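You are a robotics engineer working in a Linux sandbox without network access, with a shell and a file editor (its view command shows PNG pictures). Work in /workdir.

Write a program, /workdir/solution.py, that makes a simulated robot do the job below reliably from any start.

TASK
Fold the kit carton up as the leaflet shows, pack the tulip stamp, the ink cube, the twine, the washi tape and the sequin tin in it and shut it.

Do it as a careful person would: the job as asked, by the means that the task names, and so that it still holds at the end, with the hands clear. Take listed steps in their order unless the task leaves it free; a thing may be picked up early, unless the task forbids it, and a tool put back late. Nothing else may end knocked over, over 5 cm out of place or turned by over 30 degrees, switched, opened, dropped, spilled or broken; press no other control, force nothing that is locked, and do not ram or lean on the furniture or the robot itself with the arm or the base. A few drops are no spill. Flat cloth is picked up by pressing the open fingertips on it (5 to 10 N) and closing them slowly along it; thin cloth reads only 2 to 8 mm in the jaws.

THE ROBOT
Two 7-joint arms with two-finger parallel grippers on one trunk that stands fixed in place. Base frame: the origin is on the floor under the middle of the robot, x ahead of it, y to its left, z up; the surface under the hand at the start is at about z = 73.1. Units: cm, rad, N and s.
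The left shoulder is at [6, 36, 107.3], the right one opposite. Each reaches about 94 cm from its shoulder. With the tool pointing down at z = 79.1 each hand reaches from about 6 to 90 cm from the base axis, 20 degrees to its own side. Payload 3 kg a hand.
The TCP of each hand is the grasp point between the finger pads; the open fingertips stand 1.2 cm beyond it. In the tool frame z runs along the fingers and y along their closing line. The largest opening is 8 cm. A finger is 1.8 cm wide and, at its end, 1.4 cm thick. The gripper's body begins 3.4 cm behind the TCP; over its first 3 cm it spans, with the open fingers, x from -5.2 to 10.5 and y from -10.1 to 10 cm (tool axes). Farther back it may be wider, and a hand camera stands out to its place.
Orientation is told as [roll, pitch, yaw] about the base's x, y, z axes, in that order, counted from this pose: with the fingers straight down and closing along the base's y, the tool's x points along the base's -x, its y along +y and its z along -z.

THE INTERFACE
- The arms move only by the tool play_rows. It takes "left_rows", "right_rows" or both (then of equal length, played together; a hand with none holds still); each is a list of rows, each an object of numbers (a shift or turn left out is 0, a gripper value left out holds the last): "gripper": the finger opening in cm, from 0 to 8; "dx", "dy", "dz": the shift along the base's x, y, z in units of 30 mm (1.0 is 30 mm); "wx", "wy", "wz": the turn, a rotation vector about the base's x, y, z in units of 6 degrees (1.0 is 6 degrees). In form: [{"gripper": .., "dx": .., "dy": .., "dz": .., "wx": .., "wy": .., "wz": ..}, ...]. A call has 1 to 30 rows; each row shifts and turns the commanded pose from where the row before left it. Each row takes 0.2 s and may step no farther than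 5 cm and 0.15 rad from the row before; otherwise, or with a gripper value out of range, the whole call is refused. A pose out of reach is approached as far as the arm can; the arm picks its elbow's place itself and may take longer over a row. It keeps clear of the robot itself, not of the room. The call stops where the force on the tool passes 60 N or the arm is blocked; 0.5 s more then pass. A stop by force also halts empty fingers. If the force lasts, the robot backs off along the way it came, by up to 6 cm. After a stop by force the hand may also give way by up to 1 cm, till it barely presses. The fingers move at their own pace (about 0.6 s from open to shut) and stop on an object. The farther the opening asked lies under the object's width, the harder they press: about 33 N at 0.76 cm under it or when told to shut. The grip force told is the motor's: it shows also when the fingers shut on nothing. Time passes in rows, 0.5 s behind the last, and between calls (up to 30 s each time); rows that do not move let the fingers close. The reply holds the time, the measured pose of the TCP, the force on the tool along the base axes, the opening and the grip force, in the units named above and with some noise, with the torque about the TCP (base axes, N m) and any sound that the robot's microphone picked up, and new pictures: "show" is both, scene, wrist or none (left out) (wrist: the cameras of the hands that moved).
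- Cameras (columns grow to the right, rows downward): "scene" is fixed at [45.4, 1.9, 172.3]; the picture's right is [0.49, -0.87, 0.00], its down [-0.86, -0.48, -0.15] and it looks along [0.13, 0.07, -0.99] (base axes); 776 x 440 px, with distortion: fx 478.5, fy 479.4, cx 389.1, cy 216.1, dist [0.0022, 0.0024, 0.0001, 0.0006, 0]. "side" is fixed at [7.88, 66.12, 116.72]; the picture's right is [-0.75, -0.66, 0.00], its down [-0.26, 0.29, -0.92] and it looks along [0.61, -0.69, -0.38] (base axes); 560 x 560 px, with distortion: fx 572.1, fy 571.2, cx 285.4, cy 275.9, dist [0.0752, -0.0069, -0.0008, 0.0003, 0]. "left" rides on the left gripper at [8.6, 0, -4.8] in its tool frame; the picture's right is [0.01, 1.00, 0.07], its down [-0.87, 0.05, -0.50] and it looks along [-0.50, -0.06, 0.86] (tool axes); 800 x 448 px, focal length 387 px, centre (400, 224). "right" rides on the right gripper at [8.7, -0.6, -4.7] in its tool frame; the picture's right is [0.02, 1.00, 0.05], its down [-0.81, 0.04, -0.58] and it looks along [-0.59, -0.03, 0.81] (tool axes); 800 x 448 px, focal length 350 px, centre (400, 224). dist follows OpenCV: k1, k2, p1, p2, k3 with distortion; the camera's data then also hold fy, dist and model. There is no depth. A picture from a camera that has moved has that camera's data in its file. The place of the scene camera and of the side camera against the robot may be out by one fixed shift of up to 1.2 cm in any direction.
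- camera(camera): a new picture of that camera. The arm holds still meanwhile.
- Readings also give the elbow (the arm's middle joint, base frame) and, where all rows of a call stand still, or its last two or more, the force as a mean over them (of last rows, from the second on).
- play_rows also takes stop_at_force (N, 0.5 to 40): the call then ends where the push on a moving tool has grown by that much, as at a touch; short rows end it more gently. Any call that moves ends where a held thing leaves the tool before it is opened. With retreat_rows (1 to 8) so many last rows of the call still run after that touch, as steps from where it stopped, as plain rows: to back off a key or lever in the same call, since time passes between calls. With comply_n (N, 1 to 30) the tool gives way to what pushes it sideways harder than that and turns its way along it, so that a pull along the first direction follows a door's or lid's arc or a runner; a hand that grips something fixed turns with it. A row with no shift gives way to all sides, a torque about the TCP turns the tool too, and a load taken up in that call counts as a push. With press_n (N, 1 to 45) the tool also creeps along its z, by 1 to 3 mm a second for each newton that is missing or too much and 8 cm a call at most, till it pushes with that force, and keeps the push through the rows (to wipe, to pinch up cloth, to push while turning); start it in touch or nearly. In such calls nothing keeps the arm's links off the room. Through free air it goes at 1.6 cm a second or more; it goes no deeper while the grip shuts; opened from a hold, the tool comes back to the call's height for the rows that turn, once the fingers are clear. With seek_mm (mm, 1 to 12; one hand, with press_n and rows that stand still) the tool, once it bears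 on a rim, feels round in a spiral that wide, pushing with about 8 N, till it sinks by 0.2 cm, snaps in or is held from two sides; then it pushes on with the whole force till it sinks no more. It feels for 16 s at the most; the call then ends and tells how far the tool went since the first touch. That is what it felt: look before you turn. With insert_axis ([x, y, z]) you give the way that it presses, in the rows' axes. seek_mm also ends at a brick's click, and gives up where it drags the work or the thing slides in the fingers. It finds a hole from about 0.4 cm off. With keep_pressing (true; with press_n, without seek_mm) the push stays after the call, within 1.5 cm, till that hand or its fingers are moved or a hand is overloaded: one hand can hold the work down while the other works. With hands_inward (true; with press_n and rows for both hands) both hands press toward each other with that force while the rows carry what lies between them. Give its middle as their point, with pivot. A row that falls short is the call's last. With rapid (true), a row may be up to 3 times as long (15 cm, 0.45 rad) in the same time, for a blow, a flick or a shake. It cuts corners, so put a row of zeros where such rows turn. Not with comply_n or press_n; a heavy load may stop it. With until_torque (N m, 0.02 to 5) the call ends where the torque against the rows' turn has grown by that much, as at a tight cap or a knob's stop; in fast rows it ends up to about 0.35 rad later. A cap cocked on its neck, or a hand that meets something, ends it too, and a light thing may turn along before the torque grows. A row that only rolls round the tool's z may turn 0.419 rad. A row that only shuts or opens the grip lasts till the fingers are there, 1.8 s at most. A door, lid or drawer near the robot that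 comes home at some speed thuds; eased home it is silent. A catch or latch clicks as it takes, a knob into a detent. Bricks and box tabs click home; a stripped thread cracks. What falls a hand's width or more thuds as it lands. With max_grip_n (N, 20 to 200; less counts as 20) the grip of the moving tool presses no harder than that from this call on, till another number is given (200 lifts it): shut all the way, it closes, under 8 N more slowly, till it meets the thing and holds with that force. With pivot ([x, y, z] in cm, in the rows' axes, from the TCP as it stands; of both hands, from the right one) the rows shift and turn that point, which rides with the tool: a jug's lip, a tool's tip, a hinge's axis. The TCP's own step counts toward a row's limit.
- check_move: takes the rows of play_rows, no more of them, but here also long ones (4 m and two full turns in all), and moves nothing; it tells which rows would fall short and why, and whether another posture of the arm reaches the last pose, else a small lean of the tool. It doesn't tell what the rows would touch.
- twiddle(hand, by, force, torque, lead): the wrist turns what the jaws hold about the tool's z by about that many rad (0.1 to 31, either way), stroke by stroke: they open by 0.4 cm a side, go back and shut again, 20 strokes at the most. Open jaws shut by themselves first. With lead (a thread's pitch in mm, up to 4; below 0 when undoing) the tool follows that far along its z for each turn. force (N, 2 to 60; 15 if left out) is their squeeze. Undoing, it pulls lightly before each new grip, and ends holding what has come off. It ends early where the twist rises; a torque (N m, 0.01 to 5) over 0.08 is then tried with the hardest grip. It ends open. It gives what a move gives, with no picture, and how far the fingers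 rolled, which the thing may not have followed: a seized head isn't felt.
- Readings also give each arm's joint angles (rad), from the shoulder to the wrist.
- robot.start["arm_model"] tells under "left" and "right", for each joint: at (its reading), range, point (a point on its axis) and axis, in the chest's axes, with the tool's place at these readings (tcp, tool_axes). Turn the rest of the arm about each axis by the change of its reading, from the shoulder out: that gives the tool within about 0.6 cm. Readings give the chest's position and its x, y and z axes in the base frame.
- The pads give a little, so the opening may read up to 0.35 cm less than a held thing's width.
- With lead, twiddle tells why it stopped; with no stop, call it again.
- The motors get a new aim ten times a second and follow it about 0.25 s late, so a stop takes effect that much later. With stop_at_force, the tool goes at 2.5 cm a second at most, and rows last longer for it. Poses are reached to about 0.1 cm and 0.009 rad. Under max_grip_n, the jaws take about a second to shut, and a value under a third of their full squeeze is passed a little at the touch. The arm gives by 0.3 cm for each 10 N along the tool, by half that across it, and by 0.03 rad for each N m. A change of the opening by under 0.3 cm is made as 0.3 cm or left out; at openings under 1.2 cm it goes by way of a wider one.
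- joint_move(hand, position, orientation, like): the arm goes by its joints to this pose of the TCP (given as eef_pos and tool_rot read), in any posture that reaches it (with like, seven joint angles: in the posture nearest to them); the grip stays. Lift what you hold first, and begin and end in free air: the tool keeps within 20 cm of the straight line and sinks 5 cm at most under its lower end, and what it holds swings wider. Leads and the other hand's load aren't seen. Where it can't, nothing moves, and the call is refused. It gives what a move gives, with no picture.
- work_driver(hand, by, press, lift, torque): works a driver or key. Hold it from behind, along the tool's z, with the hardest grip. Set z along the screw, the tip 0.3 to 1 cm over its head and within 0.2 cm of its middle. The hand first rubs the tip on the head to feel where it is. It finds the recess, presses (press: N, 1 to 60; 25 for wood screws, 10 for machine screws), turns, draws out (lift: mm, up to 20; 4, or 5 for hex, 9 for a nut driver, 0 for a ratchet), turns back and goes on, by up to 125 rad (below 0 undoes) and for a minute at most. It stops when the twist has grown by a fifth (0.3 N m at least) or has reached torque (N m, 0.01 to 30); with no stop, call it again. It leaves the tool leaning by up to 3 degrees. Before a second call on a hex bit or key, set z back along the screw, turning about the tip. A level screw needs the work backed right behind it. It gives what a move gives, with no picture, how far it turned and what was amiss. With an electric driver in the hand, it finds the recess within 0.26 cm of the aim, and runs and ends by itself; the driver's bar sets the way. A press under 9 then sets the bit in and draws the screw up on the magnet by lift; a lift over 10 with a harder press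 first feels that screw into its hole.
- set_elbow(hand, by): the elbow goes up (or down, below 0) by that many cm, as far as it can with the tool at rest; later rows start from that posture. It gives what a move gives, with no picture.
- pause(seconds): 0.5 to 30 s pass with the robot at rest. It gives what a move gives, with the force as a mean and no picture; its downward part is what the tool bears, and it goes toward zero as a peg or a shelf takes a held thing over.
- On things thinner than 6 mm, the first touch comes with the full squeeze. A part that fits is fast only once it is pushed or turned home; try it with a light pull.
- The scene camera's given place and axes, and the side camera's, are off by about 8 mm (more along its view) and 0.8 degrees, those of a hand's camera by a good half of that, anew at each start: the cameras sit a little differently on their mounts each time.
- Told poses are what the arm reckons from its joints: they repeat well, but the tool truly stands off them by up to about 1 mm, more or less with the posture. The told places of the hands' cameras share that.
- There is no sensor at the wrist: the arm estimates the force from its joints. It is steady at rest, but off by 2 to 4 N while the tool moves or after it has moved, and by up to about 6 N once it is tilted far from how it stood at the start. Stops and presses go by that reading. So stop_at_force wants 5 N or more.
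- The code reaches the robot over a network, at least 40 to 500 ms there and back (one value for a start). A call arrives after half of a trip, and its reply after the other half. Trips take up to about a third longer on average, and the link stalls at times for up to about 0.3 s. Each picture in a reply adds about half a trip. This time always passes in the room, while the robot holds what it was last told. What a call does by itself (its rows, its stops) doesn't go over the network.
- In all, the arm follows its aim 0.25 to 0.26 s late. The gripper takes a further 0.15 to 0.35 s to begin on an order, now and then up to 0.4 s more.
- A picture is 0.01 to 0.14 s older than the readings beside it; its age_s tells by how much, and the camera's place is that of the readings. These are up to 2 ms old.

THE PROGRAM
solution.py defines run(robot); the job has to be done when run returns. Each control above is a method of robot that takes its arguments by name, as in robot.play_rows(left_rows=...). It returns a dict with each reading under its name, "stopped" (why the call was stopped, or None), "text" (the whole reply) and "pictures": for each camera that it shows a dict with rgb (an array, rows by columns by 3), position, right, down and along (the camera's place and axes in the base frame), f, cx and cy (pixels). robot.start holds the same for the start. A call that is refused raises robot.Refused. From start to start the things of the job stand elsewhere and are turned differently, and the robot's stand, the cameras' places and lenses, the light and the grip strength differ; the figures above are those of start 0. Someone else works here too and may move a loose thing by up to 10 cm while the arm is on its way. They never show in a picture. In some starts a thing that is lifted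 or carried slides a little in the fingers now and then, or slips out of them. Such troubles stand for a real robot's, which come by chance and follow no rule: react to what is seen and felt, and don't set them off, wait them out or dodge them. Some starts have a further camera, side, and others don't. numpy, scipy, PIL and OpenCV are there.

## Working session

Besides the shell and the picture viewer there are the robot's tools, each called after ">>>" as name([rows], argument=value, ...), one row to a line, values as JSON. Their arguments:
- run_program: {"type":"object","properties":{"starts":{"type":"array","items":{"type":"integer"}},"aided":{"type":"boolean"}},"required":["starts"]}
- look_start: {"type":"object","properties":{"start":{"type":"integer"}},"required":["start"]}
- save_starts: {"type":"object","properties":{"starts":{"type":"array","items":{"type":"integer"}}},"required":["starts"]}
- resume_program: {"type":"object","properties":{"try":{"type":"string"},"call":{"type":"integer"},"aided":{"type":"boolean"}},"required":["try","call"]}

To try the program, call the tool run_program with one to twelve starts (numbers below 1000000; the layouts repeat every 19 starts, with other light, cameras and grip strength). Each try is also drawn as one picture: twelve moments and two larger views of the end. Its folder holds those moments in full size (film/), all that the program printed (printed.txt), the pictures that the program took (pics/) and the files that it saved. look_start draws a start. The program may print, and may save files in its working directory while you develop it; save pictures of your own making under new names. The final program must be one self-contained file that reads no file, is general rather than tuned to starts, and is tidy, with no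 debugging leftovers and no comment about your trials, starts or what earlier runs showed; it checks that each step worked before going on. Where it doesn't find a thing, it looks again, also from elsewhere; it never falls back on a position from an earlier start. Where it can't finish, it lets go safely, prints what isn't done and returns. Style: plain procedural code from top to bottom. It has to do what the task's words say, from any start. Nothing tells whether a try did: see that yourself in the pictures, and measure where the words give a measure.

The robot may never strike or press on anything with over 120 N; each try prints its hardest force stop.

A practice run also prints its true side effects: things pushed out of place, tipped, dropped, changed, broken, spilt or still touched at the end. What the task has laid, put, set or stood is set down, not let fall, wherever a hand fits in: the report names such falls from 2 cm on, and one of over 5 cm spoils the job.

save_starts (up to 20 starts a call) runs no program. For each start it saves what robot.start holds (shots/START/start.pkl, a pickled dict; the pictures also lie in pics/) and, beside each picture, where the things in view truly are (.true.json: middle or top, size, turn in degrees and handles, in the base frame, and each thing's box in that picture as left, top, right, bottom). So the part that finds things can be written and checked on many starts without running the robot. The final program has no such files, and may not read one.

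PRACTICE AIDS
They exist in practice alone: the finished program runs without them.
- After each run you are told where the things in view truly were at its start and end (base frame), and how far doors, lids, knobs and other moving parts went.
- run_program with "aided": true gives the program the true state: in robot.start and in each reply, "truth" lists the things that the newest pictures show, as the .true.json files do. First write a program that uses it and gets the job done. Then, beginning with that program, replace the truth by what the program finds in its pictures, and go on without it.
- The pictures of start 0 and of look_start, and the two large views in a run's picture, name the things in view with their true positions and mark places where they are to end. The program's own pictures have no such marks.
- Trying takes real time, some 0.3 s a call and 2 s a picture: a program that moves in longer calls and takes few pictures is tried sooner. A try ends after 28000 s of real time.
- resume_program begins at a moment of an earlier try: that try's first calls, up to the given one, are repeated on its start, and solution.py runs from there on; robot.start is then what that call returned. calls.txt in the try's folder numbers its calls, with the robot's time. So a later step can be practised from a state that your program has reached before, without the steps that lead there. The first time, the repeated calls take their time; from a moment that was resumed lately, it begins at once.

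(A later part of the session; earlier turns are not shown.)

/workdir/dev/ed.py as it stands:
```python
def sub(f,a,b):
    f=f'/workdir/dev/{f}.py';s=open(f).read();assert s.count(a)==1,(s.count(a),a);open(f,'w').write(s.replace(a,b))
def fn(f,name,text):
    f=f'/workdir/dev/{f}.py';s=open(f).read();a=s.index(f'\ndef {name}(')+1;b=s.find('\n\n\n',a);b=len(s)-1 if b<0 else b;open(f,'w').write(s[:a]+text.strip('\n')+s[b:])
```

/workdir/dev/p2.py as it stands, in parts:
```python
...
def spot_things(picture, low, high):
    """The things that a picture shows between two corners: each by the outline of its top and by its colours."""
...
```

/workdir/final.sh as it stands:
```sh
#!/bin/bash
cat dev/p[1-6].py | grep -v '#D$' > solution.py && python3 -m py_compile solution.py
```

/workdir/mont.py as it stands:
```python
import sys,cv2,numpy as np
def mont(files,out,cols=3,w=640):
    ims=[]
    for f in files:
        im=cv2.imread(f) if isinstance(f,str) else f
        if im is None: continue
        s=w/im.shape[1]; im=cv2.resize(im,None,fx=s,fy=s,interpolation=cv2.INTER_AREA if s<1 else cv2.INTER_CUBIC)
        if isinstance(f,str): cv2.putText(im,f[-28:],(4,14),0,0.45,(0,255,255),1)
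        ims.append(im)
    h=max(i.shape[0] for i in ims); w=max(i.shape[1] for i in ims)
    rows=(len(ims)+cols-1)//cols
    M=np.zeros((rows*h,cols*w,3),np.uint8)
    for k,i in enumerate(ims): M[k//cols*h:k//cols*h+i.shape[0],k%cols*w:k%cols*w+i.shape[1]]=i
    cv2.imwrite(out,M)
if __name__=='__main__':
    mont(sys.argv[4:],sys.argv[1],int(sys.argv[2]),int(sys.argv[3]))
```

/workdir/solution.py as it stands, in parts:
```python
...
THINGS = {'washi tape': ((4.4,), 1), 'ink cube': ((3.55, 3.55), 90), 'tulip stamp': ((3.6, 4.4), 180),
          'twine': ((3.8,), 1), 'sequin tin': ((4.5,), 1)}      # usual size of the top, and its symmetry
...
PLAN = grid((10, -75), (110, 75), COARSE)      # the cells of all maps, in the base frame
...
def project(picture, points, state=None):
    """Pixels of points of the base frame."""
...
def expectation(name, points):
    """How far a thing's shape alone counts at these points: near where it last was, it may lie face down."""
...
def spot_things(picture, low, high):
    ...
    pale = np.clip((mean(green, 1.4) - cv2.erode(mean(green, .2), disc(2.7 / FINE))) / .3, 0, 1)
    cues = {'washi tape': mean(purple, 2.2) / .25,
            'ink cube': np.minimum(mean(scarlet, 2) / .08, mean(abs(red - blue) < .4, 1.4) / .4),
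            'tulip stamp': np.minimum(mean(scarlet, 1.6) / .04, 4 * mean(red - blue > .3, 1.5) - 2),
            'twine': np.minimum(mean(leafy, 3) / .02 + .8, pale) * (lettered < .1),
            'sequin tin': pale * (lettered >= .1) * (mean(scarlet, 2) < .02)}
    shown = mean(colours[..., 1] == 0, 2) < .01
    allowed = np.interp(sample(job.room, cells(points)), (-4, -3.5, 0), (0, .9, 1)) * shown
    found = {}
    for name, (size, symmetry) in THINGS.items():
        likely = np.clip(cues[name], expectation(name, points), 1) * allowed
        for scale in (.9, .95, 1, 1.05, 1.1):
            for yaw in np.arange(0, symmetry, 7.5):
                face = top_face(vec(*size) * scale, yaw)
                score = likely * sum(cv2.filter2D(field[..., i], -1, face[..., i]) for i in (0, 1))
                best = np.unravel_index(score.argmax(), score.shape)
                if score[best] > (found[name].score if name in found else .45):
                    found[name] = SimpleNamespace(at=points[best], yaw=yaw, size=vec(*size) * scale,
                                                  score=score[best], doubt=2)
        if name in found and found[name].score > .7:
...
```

View /workdir/v/end080.png

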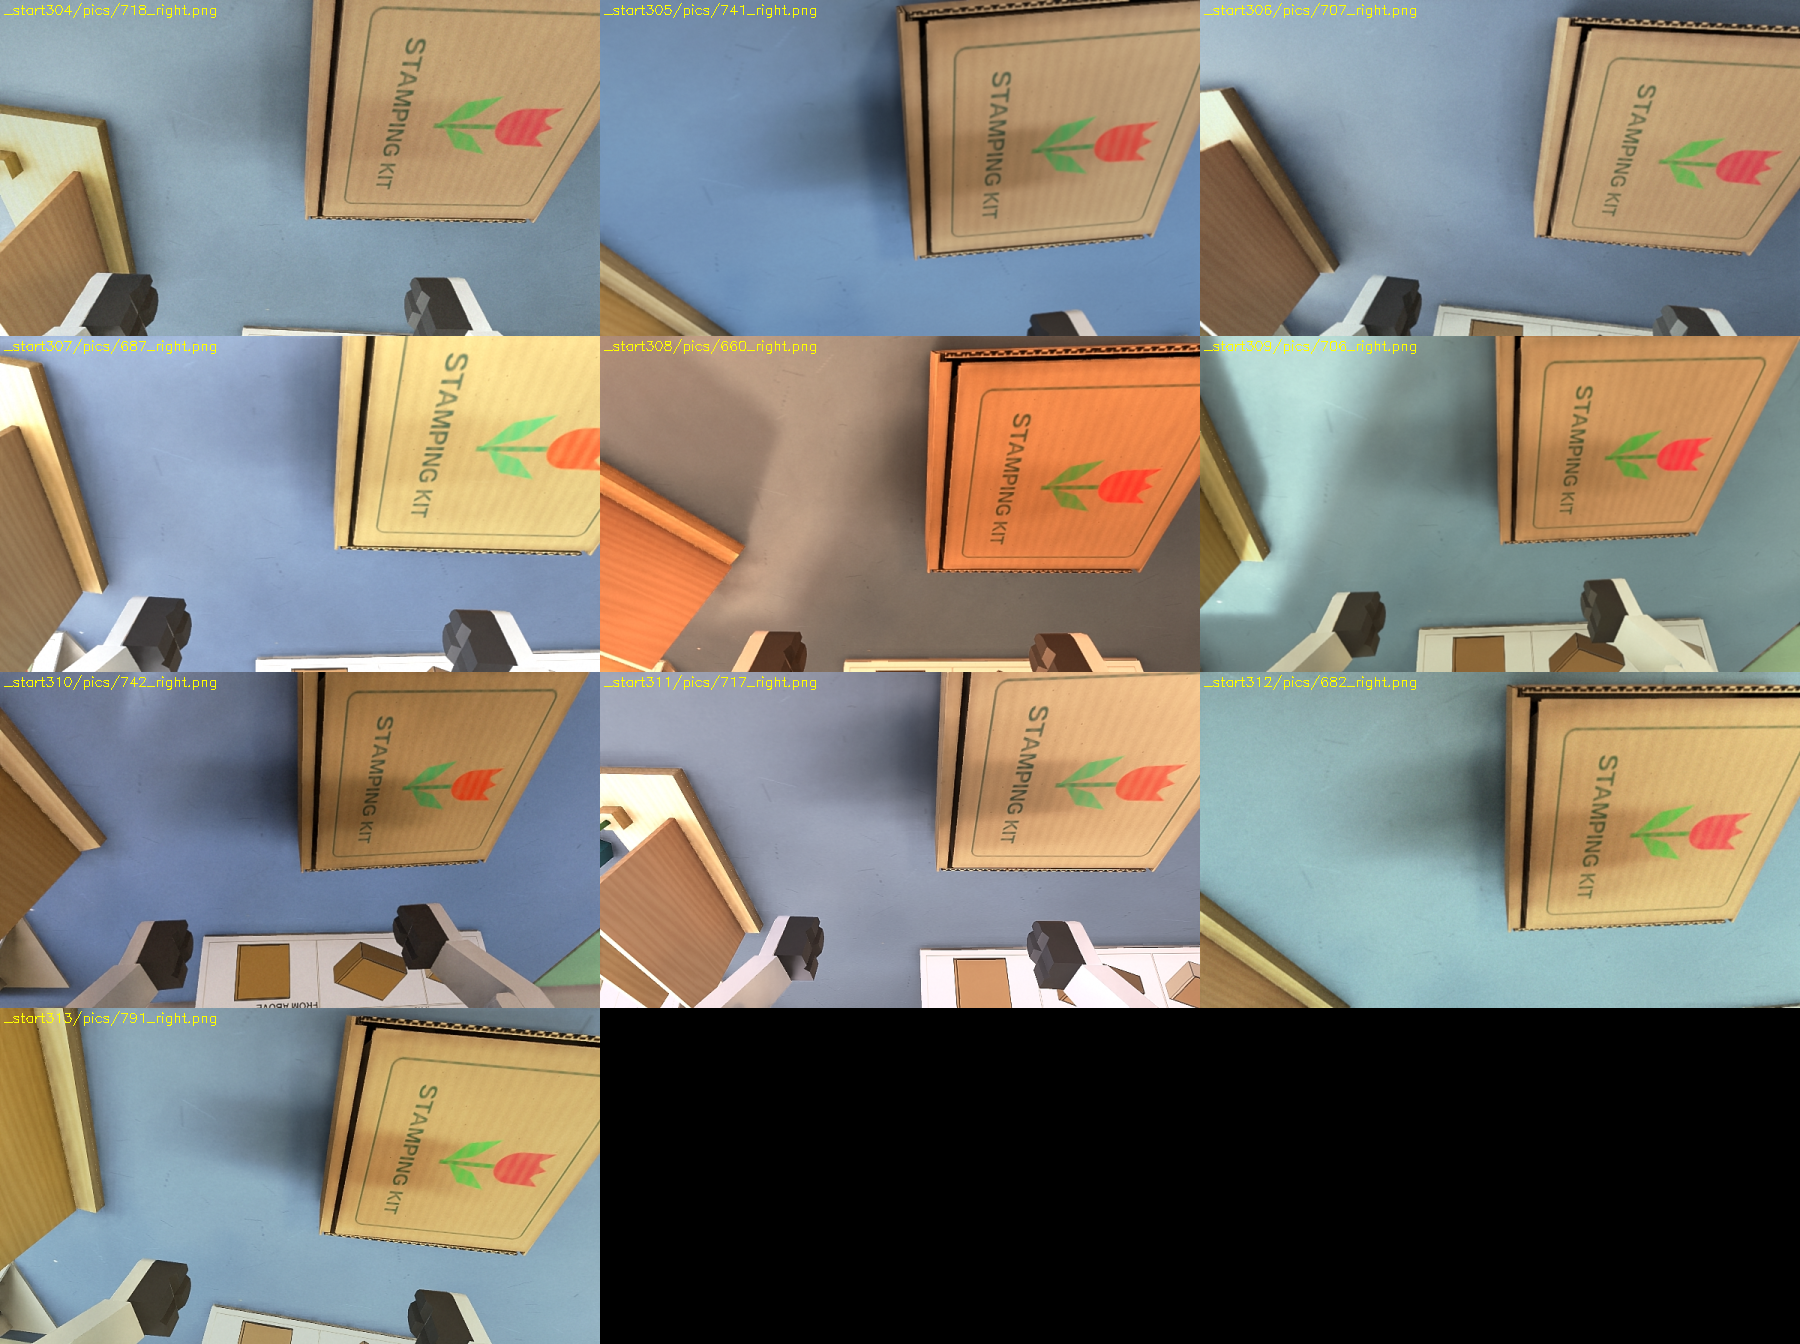

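```bash
cd /workdir && P=runs/080_start313/pics; python3 mont.py v/a.png 3 640 $P/101_scene.png $P/104_left.png $P/112_left.png $P/118_scene.png $P/122_left.png $P/138_left.png $P/170_left.png $P/188_left.png $P/207_scene.png
```

```text
(no output)
```

View /workdir/v/a.png

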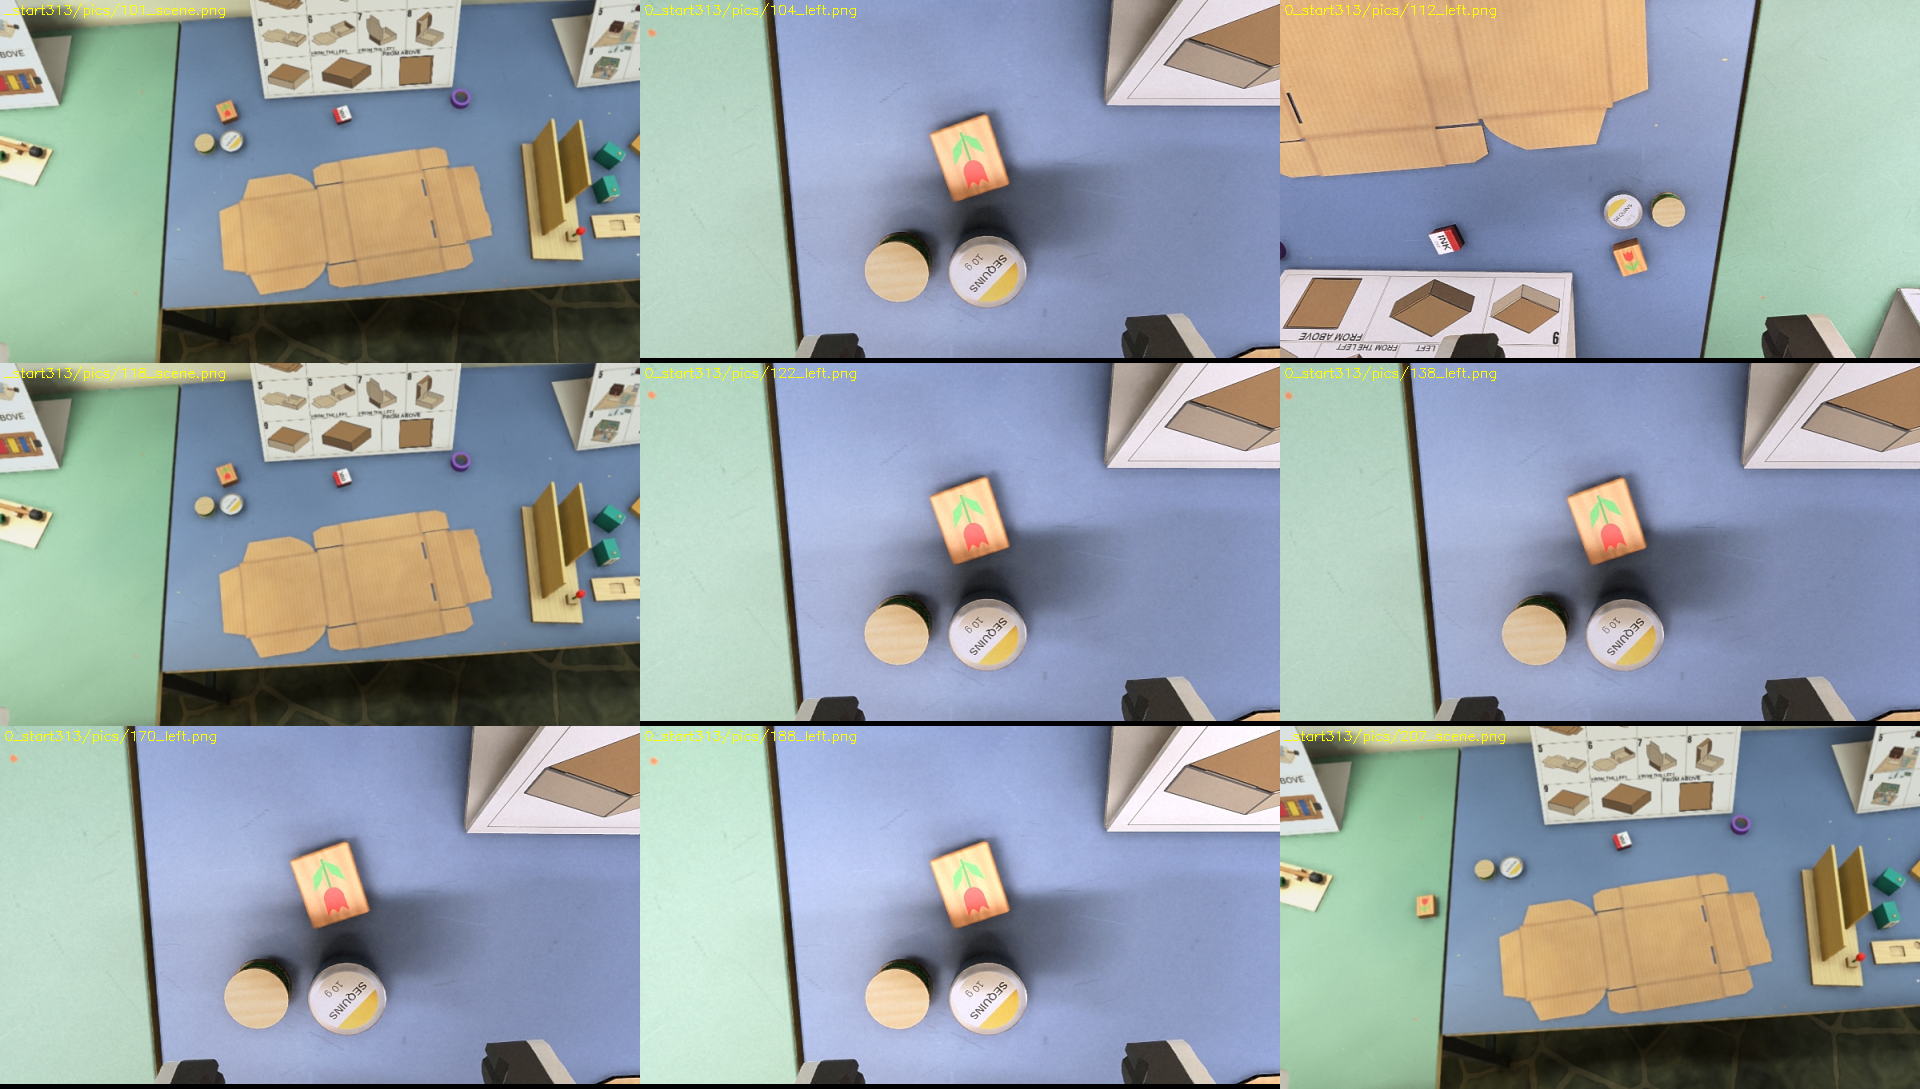

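```bash
cd /workdir && ls dev && cat runs/080_start313/pics/104_left.json && cat > dev/t_313.py <<'EOF'
import sys,json,cv2,numpy as np
sys.path.insert(0,'/workdir')
import solution as S
from types import SimpleNamespace as N
job=S.job
job.state={'x':0,'y':0,'yaw':0,'z':72.68,**dict.fromkeys(S.PANELS,0),**{(c,i):0 for c in ('scene','left','right') for i in range(6)}}
job.room=np.full(S.PLAN.shape[:2],99,np.float32)
job.things={'tulip stamp':N(at=np.array([89.4,19.6]),doubt=2),'ink cube':N(at=np.array([84.4,-5.1]),doubt=2)}
EOF
```

```text
carton.py
dbg.py
dry.py
e1.py
e10.py
e2.py
e3.py
e4.py
e5.py
e6.py
e7.py
e8.py
e9.py
ed.py
fake.py
jobs01.txt
kin.py
lay.py
lib0.py
mkjobs.py
mv.py
ops.py
p1.py
p2.py
p3.py
p4.py
p5.py
p6.py
refresh.py
remap.py
rv.py
s2.py
scan.py
scan2.py
sv.py
t_arms.py
t_cal.py
t_far.py
t_map2.py
t_nest.py
t_nest2.py
t_room.py
t_room2.py
t_shut.py
top.py
v1.py
v2.py
v3.py
v4.py
v5.py
v6.py
v7.py
x1.py
{"position": [91.71, 19.56, 93.75], "right": [-0.098, -0.9944, -0.0379], "down": [-0.9773, 0.0889, 0.1923], "along": [-0.1879, 0.0559, -0.9806], "f": 405.2, "cx": 400.0, "cy": 224.0, "age_s": 0.028}
```

```bash
cd /workdir && export OMP_NUM_THREADS=1 OPENBLAS_NUM_THREADS=1 && cat >> dev/t_313.py <<'EOF'
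def load(p):
    d=json.load(open(p+'.json')); d={k:(np.array(v) if isinstance(v,list) else v) for k,v in d.items()}
    d['rgb']=cv2.imread(p+'.png')[...,::-1].copy(); d['name']=p.split('_')[-1]; return d
for n in (104,122,138,170,188):
    p=load(f'/workdir/runs/080_start313/pics/{n}_left')
    at=np.array([89.4,19.6])
    f=S.spot_things(p,at-14,at+14)
    print(n,{k:(v.at.round(1).tolist(),round(float(v.score),2),v.size.round(2).tolist()) for k,v in f.items()})
rgb=p['rgb']; print(rgb[220,415],rgb[200,385],rgb[175,400],rgb[170,430])
EOF
python3 dev/t_313.py; head -40 dev/v7.py; ls -la dev/*.py | sort -k6,8 | tail -12; ls runs | wc -l; du -sh runs
```

```text
104 {'ink cube': ([89.5, 20.0], 0.78, [3.55, 3.55]), 'sequin tin': ([84.9, 19.9], 0.47, [4.05])}
122 {'ink cube': ([89.5, 20.0], 0.76, [3.55, 3.55]), 'sequin tin': ([84.9, 19.9], 0.46, [4.05])}
138 {'ink cube': ([89.5, 20.0], 0.78, [3.55, 3.55]), 'sequin tin': ([84.9, 19.7], 0.48, [4.05])}
170 {'ink cube': ([89.5, 20.0], 0.78, [3.55, 3.55])}
188 {'ink cube': ([89.5, 20.0], 0.64, [3.55, 3.55]), 'tulip stamp': ([89.2, 20.0], 0.78, [3.6, 4.4]), 'sequin tin': ([85.0, 19.4], 0.46, [4.27])}
[255 133 126] [255 243 195] [228 255 184] [254 227 174]
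import pickle,sys,glob,time
sys.path[:0]=['.','dev']
from mont import mont
exec(open('dev/p1.py').read()+open('dev/p2.py').read())
ims=[]
for d in sorted(glob.glob('runs/042*')):
    out,T=pickle.load(open(d+'/survey.pkl','rb'));c=T['kit carton']
    job.state={'x':c['centre'][0],'y':c['centre'][1],'yaw':c['yaw'],'z':c['foot_top_z'][0],**{k:0 for k in PANELS},**{(n,i):0 for n in('scene',)+HANDS for i in range(6)}}
    pics=[{**p,'name':k} for t,k,p,_ in out]
    sp={'x':2,'y':2,'yaw':4,**{(n,i):s for n,s in(('scene',.8),('left',.4),('right',.4)) for i in range(6)}}
    job.state,seen=fit(pics,job.state,sp,(3,2,2,1,1,.5,.5,.25,.15,.15))
    if d[-2:] not in('40','45','47','44','41'): continue
    for p in (pics[0],pics[1],pics[5]):
        ims.append(np.hstack([from_above(p,grid((-4,-4),(4,4),.1)+T[n]['centre'][:2],2) for n in THINGS])[...,::-1].astype('u1'))
        f=lambda n,r:np.log(from_above(p,grid((-r,-r),(r,r),.1)+T[n]['centre'][:2],2).reshape(-1,3)+15)
        a=f('tulip stamp',1.3);rg=a[:,0]-a[:,1];w=f('washi tape',1.8);k=w[:,0]+w[:,2]-2*w[:,1]
        print(d[-2:],p['name'][0],'tulip',-np.diff(a[rg>=np.percentile(rg,93)].mean(0)).round(2),'wood',-np.diff(np.median(a,0)).round(2),'washi',-np.diff(w[k>=np.median(k)].mean(0)).round(2),'tin',-np.diff(np.median(f('sequin tin',1.3),0)).round(2),'table',-np.diff(np.median(f('washi tape',6),0)).round(2))
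mont(ims,'v/a.jpg',3,400)
-rw-r--r-- 1 agent agent  1353 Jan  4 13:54 dev/refresh.py
-rw-r--r-- 1 agent agent  1468 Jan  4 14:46 dev/t_far.py
-rw-r--r-- 1 agent agent   203 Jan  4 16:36 dev/x1.py
-rw-r--r-- 1 agent agent  5273 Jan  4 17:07 dev/dbg.py
-rw-r--r-- 1 agent agent  5886 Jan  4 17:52 dev/dry.py
-rw-r--r-- 1 agent agent  2398 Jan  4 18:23 dev/p6.py
-rw-r--r-- 1 agent agent  6254 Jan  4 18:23 dev/p2.py
-rw-r--r-- 1 agent agent 13181 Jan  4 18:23 dev/p1.py
-rw-r--r-- 1 agent agent 13184 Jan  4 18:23 dev/p3.py
-rw-r--r-- 1 agent agent 13684 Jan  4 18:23 dev/p4.py
-rw-r--r-- 1 agent agent 19099 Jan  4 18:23 dev/p5.py
-rw-r--r-- 1 agent agent   968 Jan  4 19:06 dev/t_313.py
154
6.8G	runs
```

```bash
cd /workdir && for s in 307 310; do ls runs/080_start$s/pics/*.png | xargs -n1 basename 2>/dev/null | sed -n 12,50p | tr '\n' ' '; echo; echo; done; ls runs/080_start304/pics/*.png | xargs -n1 basename 2>/dev/null | tail -55 | tr '\n' ' '
```

```text
026_right.png 029_right.png 035_left.png 039_right.png 043_scene.png 046_left.png 047_scene.png 052_left.png 053_scene.png 057_left.png 058_scene.png 061_right.png 080_left.png 081_scene.png 083_right.png 095_left.png 096_scene.png 098_left.png 102_right.png 104_scene.png 108_left.png 109_scene.png 116_left.png 117_scene.png 124_left.png 125_scene.png 126_left.png 127_scene.png 133_right.png 134_scene.png 139_right.png 140_scene.png 151_right.png 152_scene.png 156_right.png 157_scene.png 165_right.png 166_scene.png 173_right.png 

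025_right.png 028_right.png 034_left.png 038_right.png 040_scene.png 043_left.png 044_scene.png 049_left.png 050_scene.png 054_left.png 055_scene.png 058_left.png 068_left.png 069_scene.png 071_left.png 075_right.png 078_scene.png 081_left.png 100_left.png 101_scene.png 103_left.png 121_left.png 122_scene.png 124_right.png 141_left.png 142_scene.png 144_right.png 162_left.png 163_scene.png 166_left.png 167_scene.png 173_left.png 174_scene.png 181_left.png 182_scene.png 183_left.png 184_scene.png 189_right.png 190_scene.png 

485_left.png 486_scene.png 491_left.png 492_scene.png 494_right.png 495_scene.png 511_right.png 512_scene.png 518_left.png 519_scene.png 521_left.png 529_left.png 530_scene.png 532_left.png 535_right.png 537_scene.png 539_left.png 555_left.png 556_scene.png 558_left.png 576_left.png 577_scene.png 579_right.png 595_left.png 596_scene.png 598_right.png 614_left.png 615_scene.png 617_left.png 635_left.png 636_scene.png 638_left.png 657_left.png 658_scene.png 660_right.png 662_left.png 663_scene.png 664_left.png 665_scene.png 667_right.png 668_scene.png 671_right.png 672_scene.png 699_left.png 700_scene.png 701_left.png 702_scene.png 704_right.png 705_scene.png 713_left.png 714_scene.png 715_left.png 716_scene.png 718_right.png 719_scene.png 
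```

```bash
cd /workdir && A=runs/080_start304/pics; B=runs/080_start307/pics; C=runs/080_start310/pics; python3 mont.py v/a.png 3 640 $A/519_scene.png $A/521_left.png $A/530_scene.png $B/081_scene.png $B/083_right.png $B/096_scene.png $C/055_scene.png $C/058_left.png $C/069_scene.png
```

```text
(no output)
```

View /workdir/v/a.png

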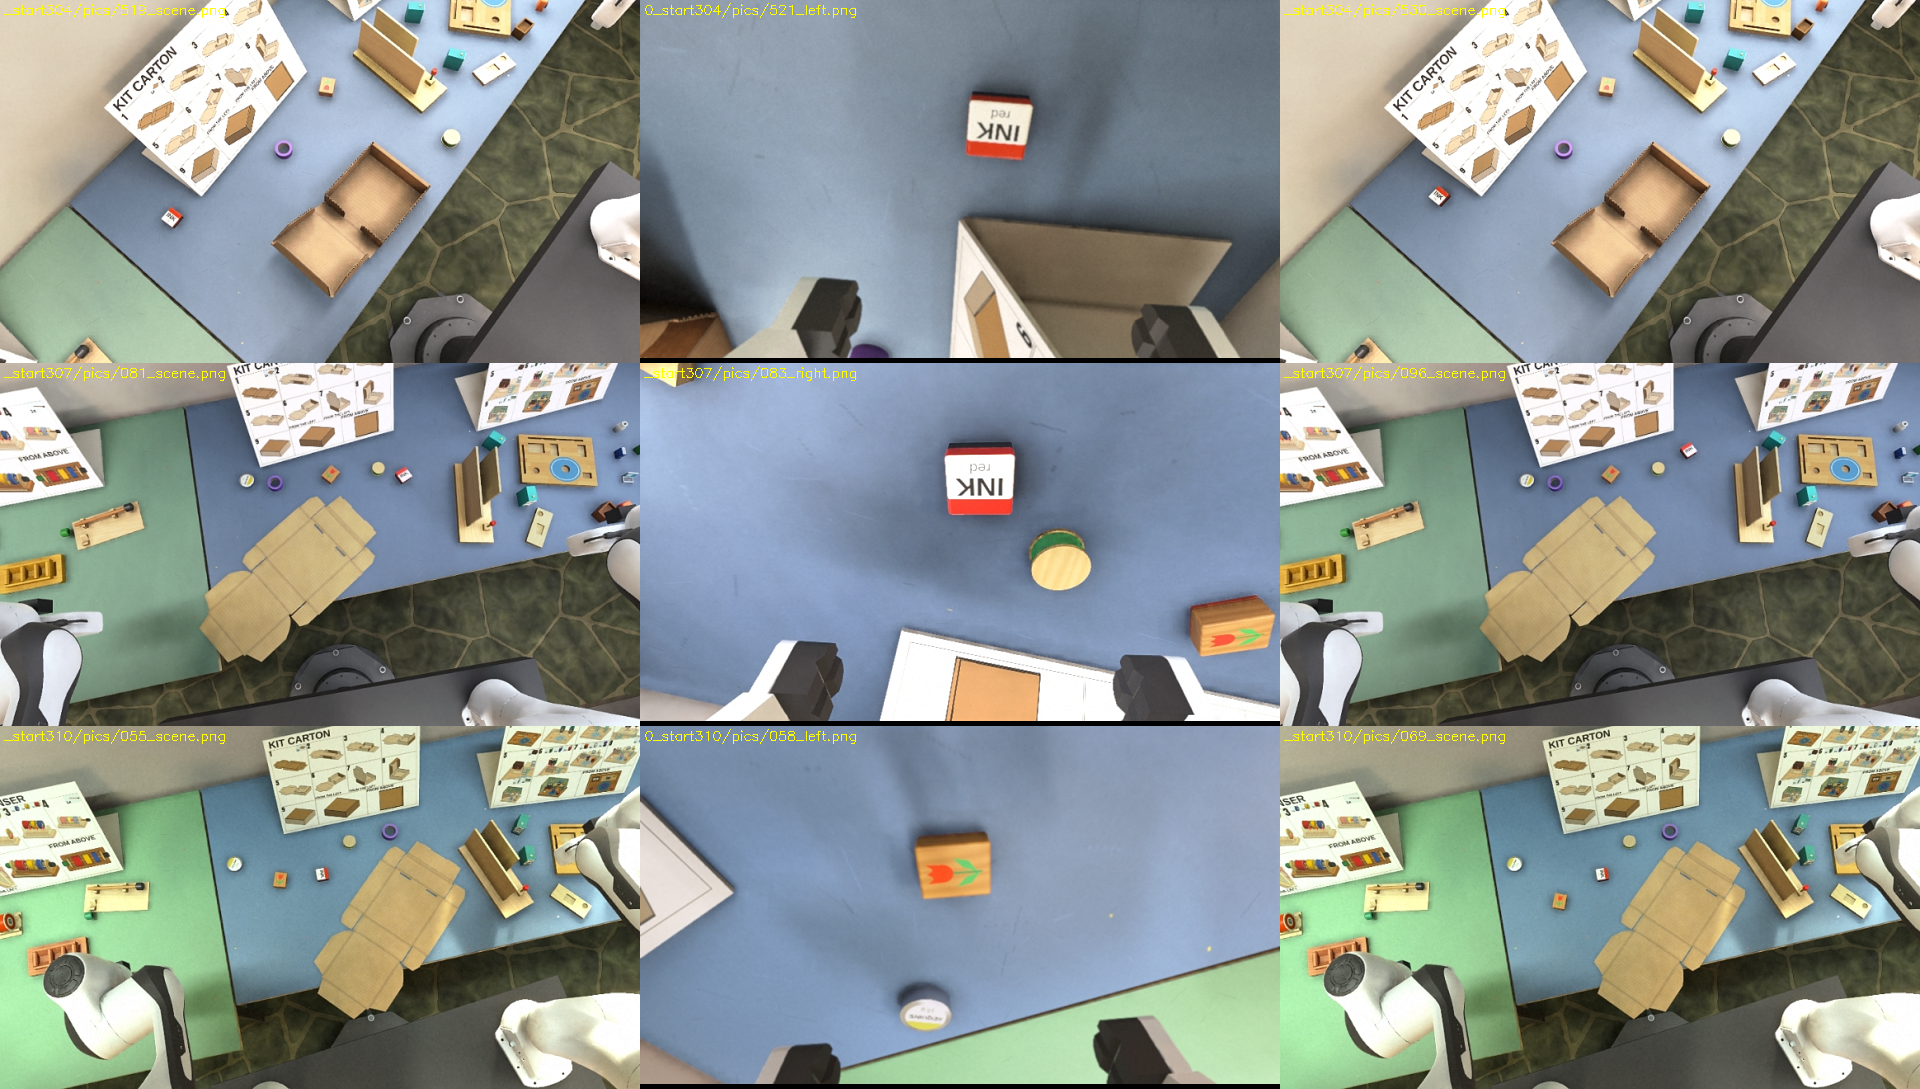

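```bash
cd /workdir/dev && cp ../solution.py /tmp/old_solution.py && python3 - <<'EOF'
from ed import *
sub('p2', """    found = {}
    for name, (size, symmetry) in THINGS.items():
        likely = np.clip(cues[name], expectation(name, points), 1) * allowed
""", """    expected = {name: expectation(name, points) * shown for name in THINGS}
    found = {}
    for name in sorted(THINGS, key=lambda name: expected[name].max() < .85):    # first those that were last seen here
        size, symmetry = THINGS[name]
        likely = np.clip(cues[name], expected[name], 1) * allowed
""")
EOF
cd .. && ./final.sh && export OMP_NUM_THREADS=1 OPENBLAS_NUM_THREADS=1 && python3 dev/t_313.py; awk 'length>120' solution.py
cat > dev/t_close.py <<'EOF'
# old against new detector on every hand picture of a batch, with the things' places taken from the scene picture before it
import sys,json,cv2,glob,numpy as np,importlib.util
sys.path[:0]=['/workdir','/tmp']
import solution as S, old_solution as O
Zs={304:73.3,305:72.1,306:73.1,307:72.6,308:72.2,309:72.4,310:73.5,311:73.9,312:74.1,313:72.8}
def load(p):
    d=json.load(open(p+'.json')); d={k:(np.array(v) if isinstance(v,list) else v) for k,v in d.items()}
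    d['rgb']=cv2.imread(p+'.png')[...,::-1].copy(); d['name']=p.split('_')[-1]; return d
for s,z in Zs.items():
    for M in (S,O):
        M.job.state={'x':0,'y':0,'yaw':0,'z':z-.15,**dict.fromkeys(S.PANELS,0),**{(c,i):0 for c in ('scene','left','right') for i in range(6)}}
        M.job.room=np.full(S.PLAN.shape[:2],99,np.float32)
    fs=[f[:-4] for f in sorted(glob.glob(f'/workdir/runs/080_start{s}/pics/*.png')) if 'side' not in f]
    out=[]
    for a,b,c in zip(fs,fs[1:],fs[2:]):
        if not a.endswith('scene') or b.endswith('scene') or c.endswith('scene'): continue
        p=load(b)
        if p['position'][2]-z>24: continue
        S.job.things={}
        things=S.spot_things(load(a),(30,-55),(98,75))
        px={k:S.project(p,np.array([[*t.at,z+2]]))[0] for k,t in things.items()}
        name=min(px,key=lambda k:np.linalg.norm(px[k]-(410,180)))
        if np.linalg.norm(px[name]-(410,180))>110: continue
        S.job.things=O.job.things=things; at=things[name].at
        r=[M.spot_things(p,at-14,at+14).get(name) for M in (O,S)]
        out.append(name[:3]+' '+'/'.join('--' if f is None else f'{f.score:.2f}' for f in r))
    print(s,', '.join(out),flush=True)
EOF
python3 dev/t_close.py
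```

```text
104 {'tulip stamp': ([89.2, 20.0], 0.91, [3.6, 4.4]), 'sequin tin': ([84.9, 19.9], 0.47, [4.05])}
122 {'tulip stamp': ([89.2, 20.0], 0.91, [3.6, 4.4]), 'sequin tin': ([84.9, 19.9], 0.46, [4.05])}
138 {'tulip stamp': ([89.2, 20.0], 0.92, [3.6, 4.4]), 'sequin tin': ([84.9, 19.7], 0.48, [4.05])}
170 {'tulip stamp': ([89.2, 20.0], 0.92, [3.6, 4.4])}
188 {'tulip stamp': ([89.2, 20.0], 0.78, [3.6, 4.4]), 'sequin tin': ([85.0, 19.4], 0.46, [4.27])}
[255 133 126] [255 243 195] [228 255 184] [254 227 174]
304 twi 0.93/0.93, seq 0.95/0.95, ink 0.89/0.89, ink 0.82/0.82, ink 0.89/0.89, twi 0.91/0.91, was 0.90/0.90
305 was 0.91/0.91, tul 0.92/0.92, ink 0.87/0.87, twi 0.76/0.76, ink 0.90/0.90, ink 0.93/0.93, ink --/--, twi 0.93/0.93, was 0.92/0.92, seq 0.96/0.96
306 tul 0.89/0.89, twi 0.95/0.95, ink 0.87/0.87, tul 0.93/0.93, twi 0.94/0.94, was 0.91/0.91, seq 0.94/0.94
307 twi 0.93/0.93, ink 0.92/0.92, ink 0.91/0.91, tul 0.86/0.86, twi 0.93/0.93, was 0.90/0.90, seq 0.95/0.95
308 seq 0.70/0.70, ink 0.71/0.71, tul 0.92/0.92, twi 0.95/0.95, was 0.93/0.93, seq 0.70/0.70
309 tul 0.76/0.76, ink 0.85/0.85, twi 0.95/0.95, ink 0.88/0.88, tul 0.89/0.89, twi 0.94/0.94, was 0.90/0.90, seq 0.89/0.89
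310 tul 0.93/0.93, tul 0.89/0.89, ink 0.91/0.91, twi 0.82/0.82, was 0.90/0.90, ink 0.90/0.90, tul 0.92/0.92, twi 0.92/0.92, was 0.90/0.90, seq 0.95/0.95
Still running in the background as job /tmp/bash_jobs.1000/481e75a53a95 (pid 16387).
```

```bash
tail -3 /tmp/bash_jobs.1000/481e75a53a95/stdout; cat /tmp/bash_jobs.1000/481e75a53a95/stderr; cd /workdir; diff /tmp/old_solution.py solution.py
```

```text
311 was 0.93/0.93, seq 0.95/0.95, ink 0.89/0.89, twi 0.77/0.77, ink 0.93/0.93, tul 0.93/0.93, twi 0.93/0.93, was 0.94/0.94, seq 0.94/0.94
312 tul 0.67/0.67, seq 0.94/0.94, ink 0.91/0.91, tul 0.86/0.86, twi 0.93/0.93, was 0.89/0.89, seq 0.96/0.96
313 twi 0.67/0.67, seq 0.92/0.92, tul --/0.93, tul --/0.92, tul --/0.92, tul --/0.92, tul --/0.92, tul --/--, ink 0.85/0.85, ink 0.91/0.91, tul 0.90/0.90, twi 0.90/0.90, was 0.88/0.88, seq 0.91/0.91
381a382
>     expected = {name: expectation(name, points) * shown for name in THINGS}
383,384c384,386
<     for name, (size, symmetry) in THINGS.items():
<         likely = np.clip(cues[name], expectation(name, points), 1) * allowed
---
>     for name in sorted(THINGS, key=lambda name: expected[name].max() < .85):    # first those that were last seen here
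>         size, symmetry = THINGS[name]
>         likely = np.clip(cues[name], expected[name], 1) * allowed
```

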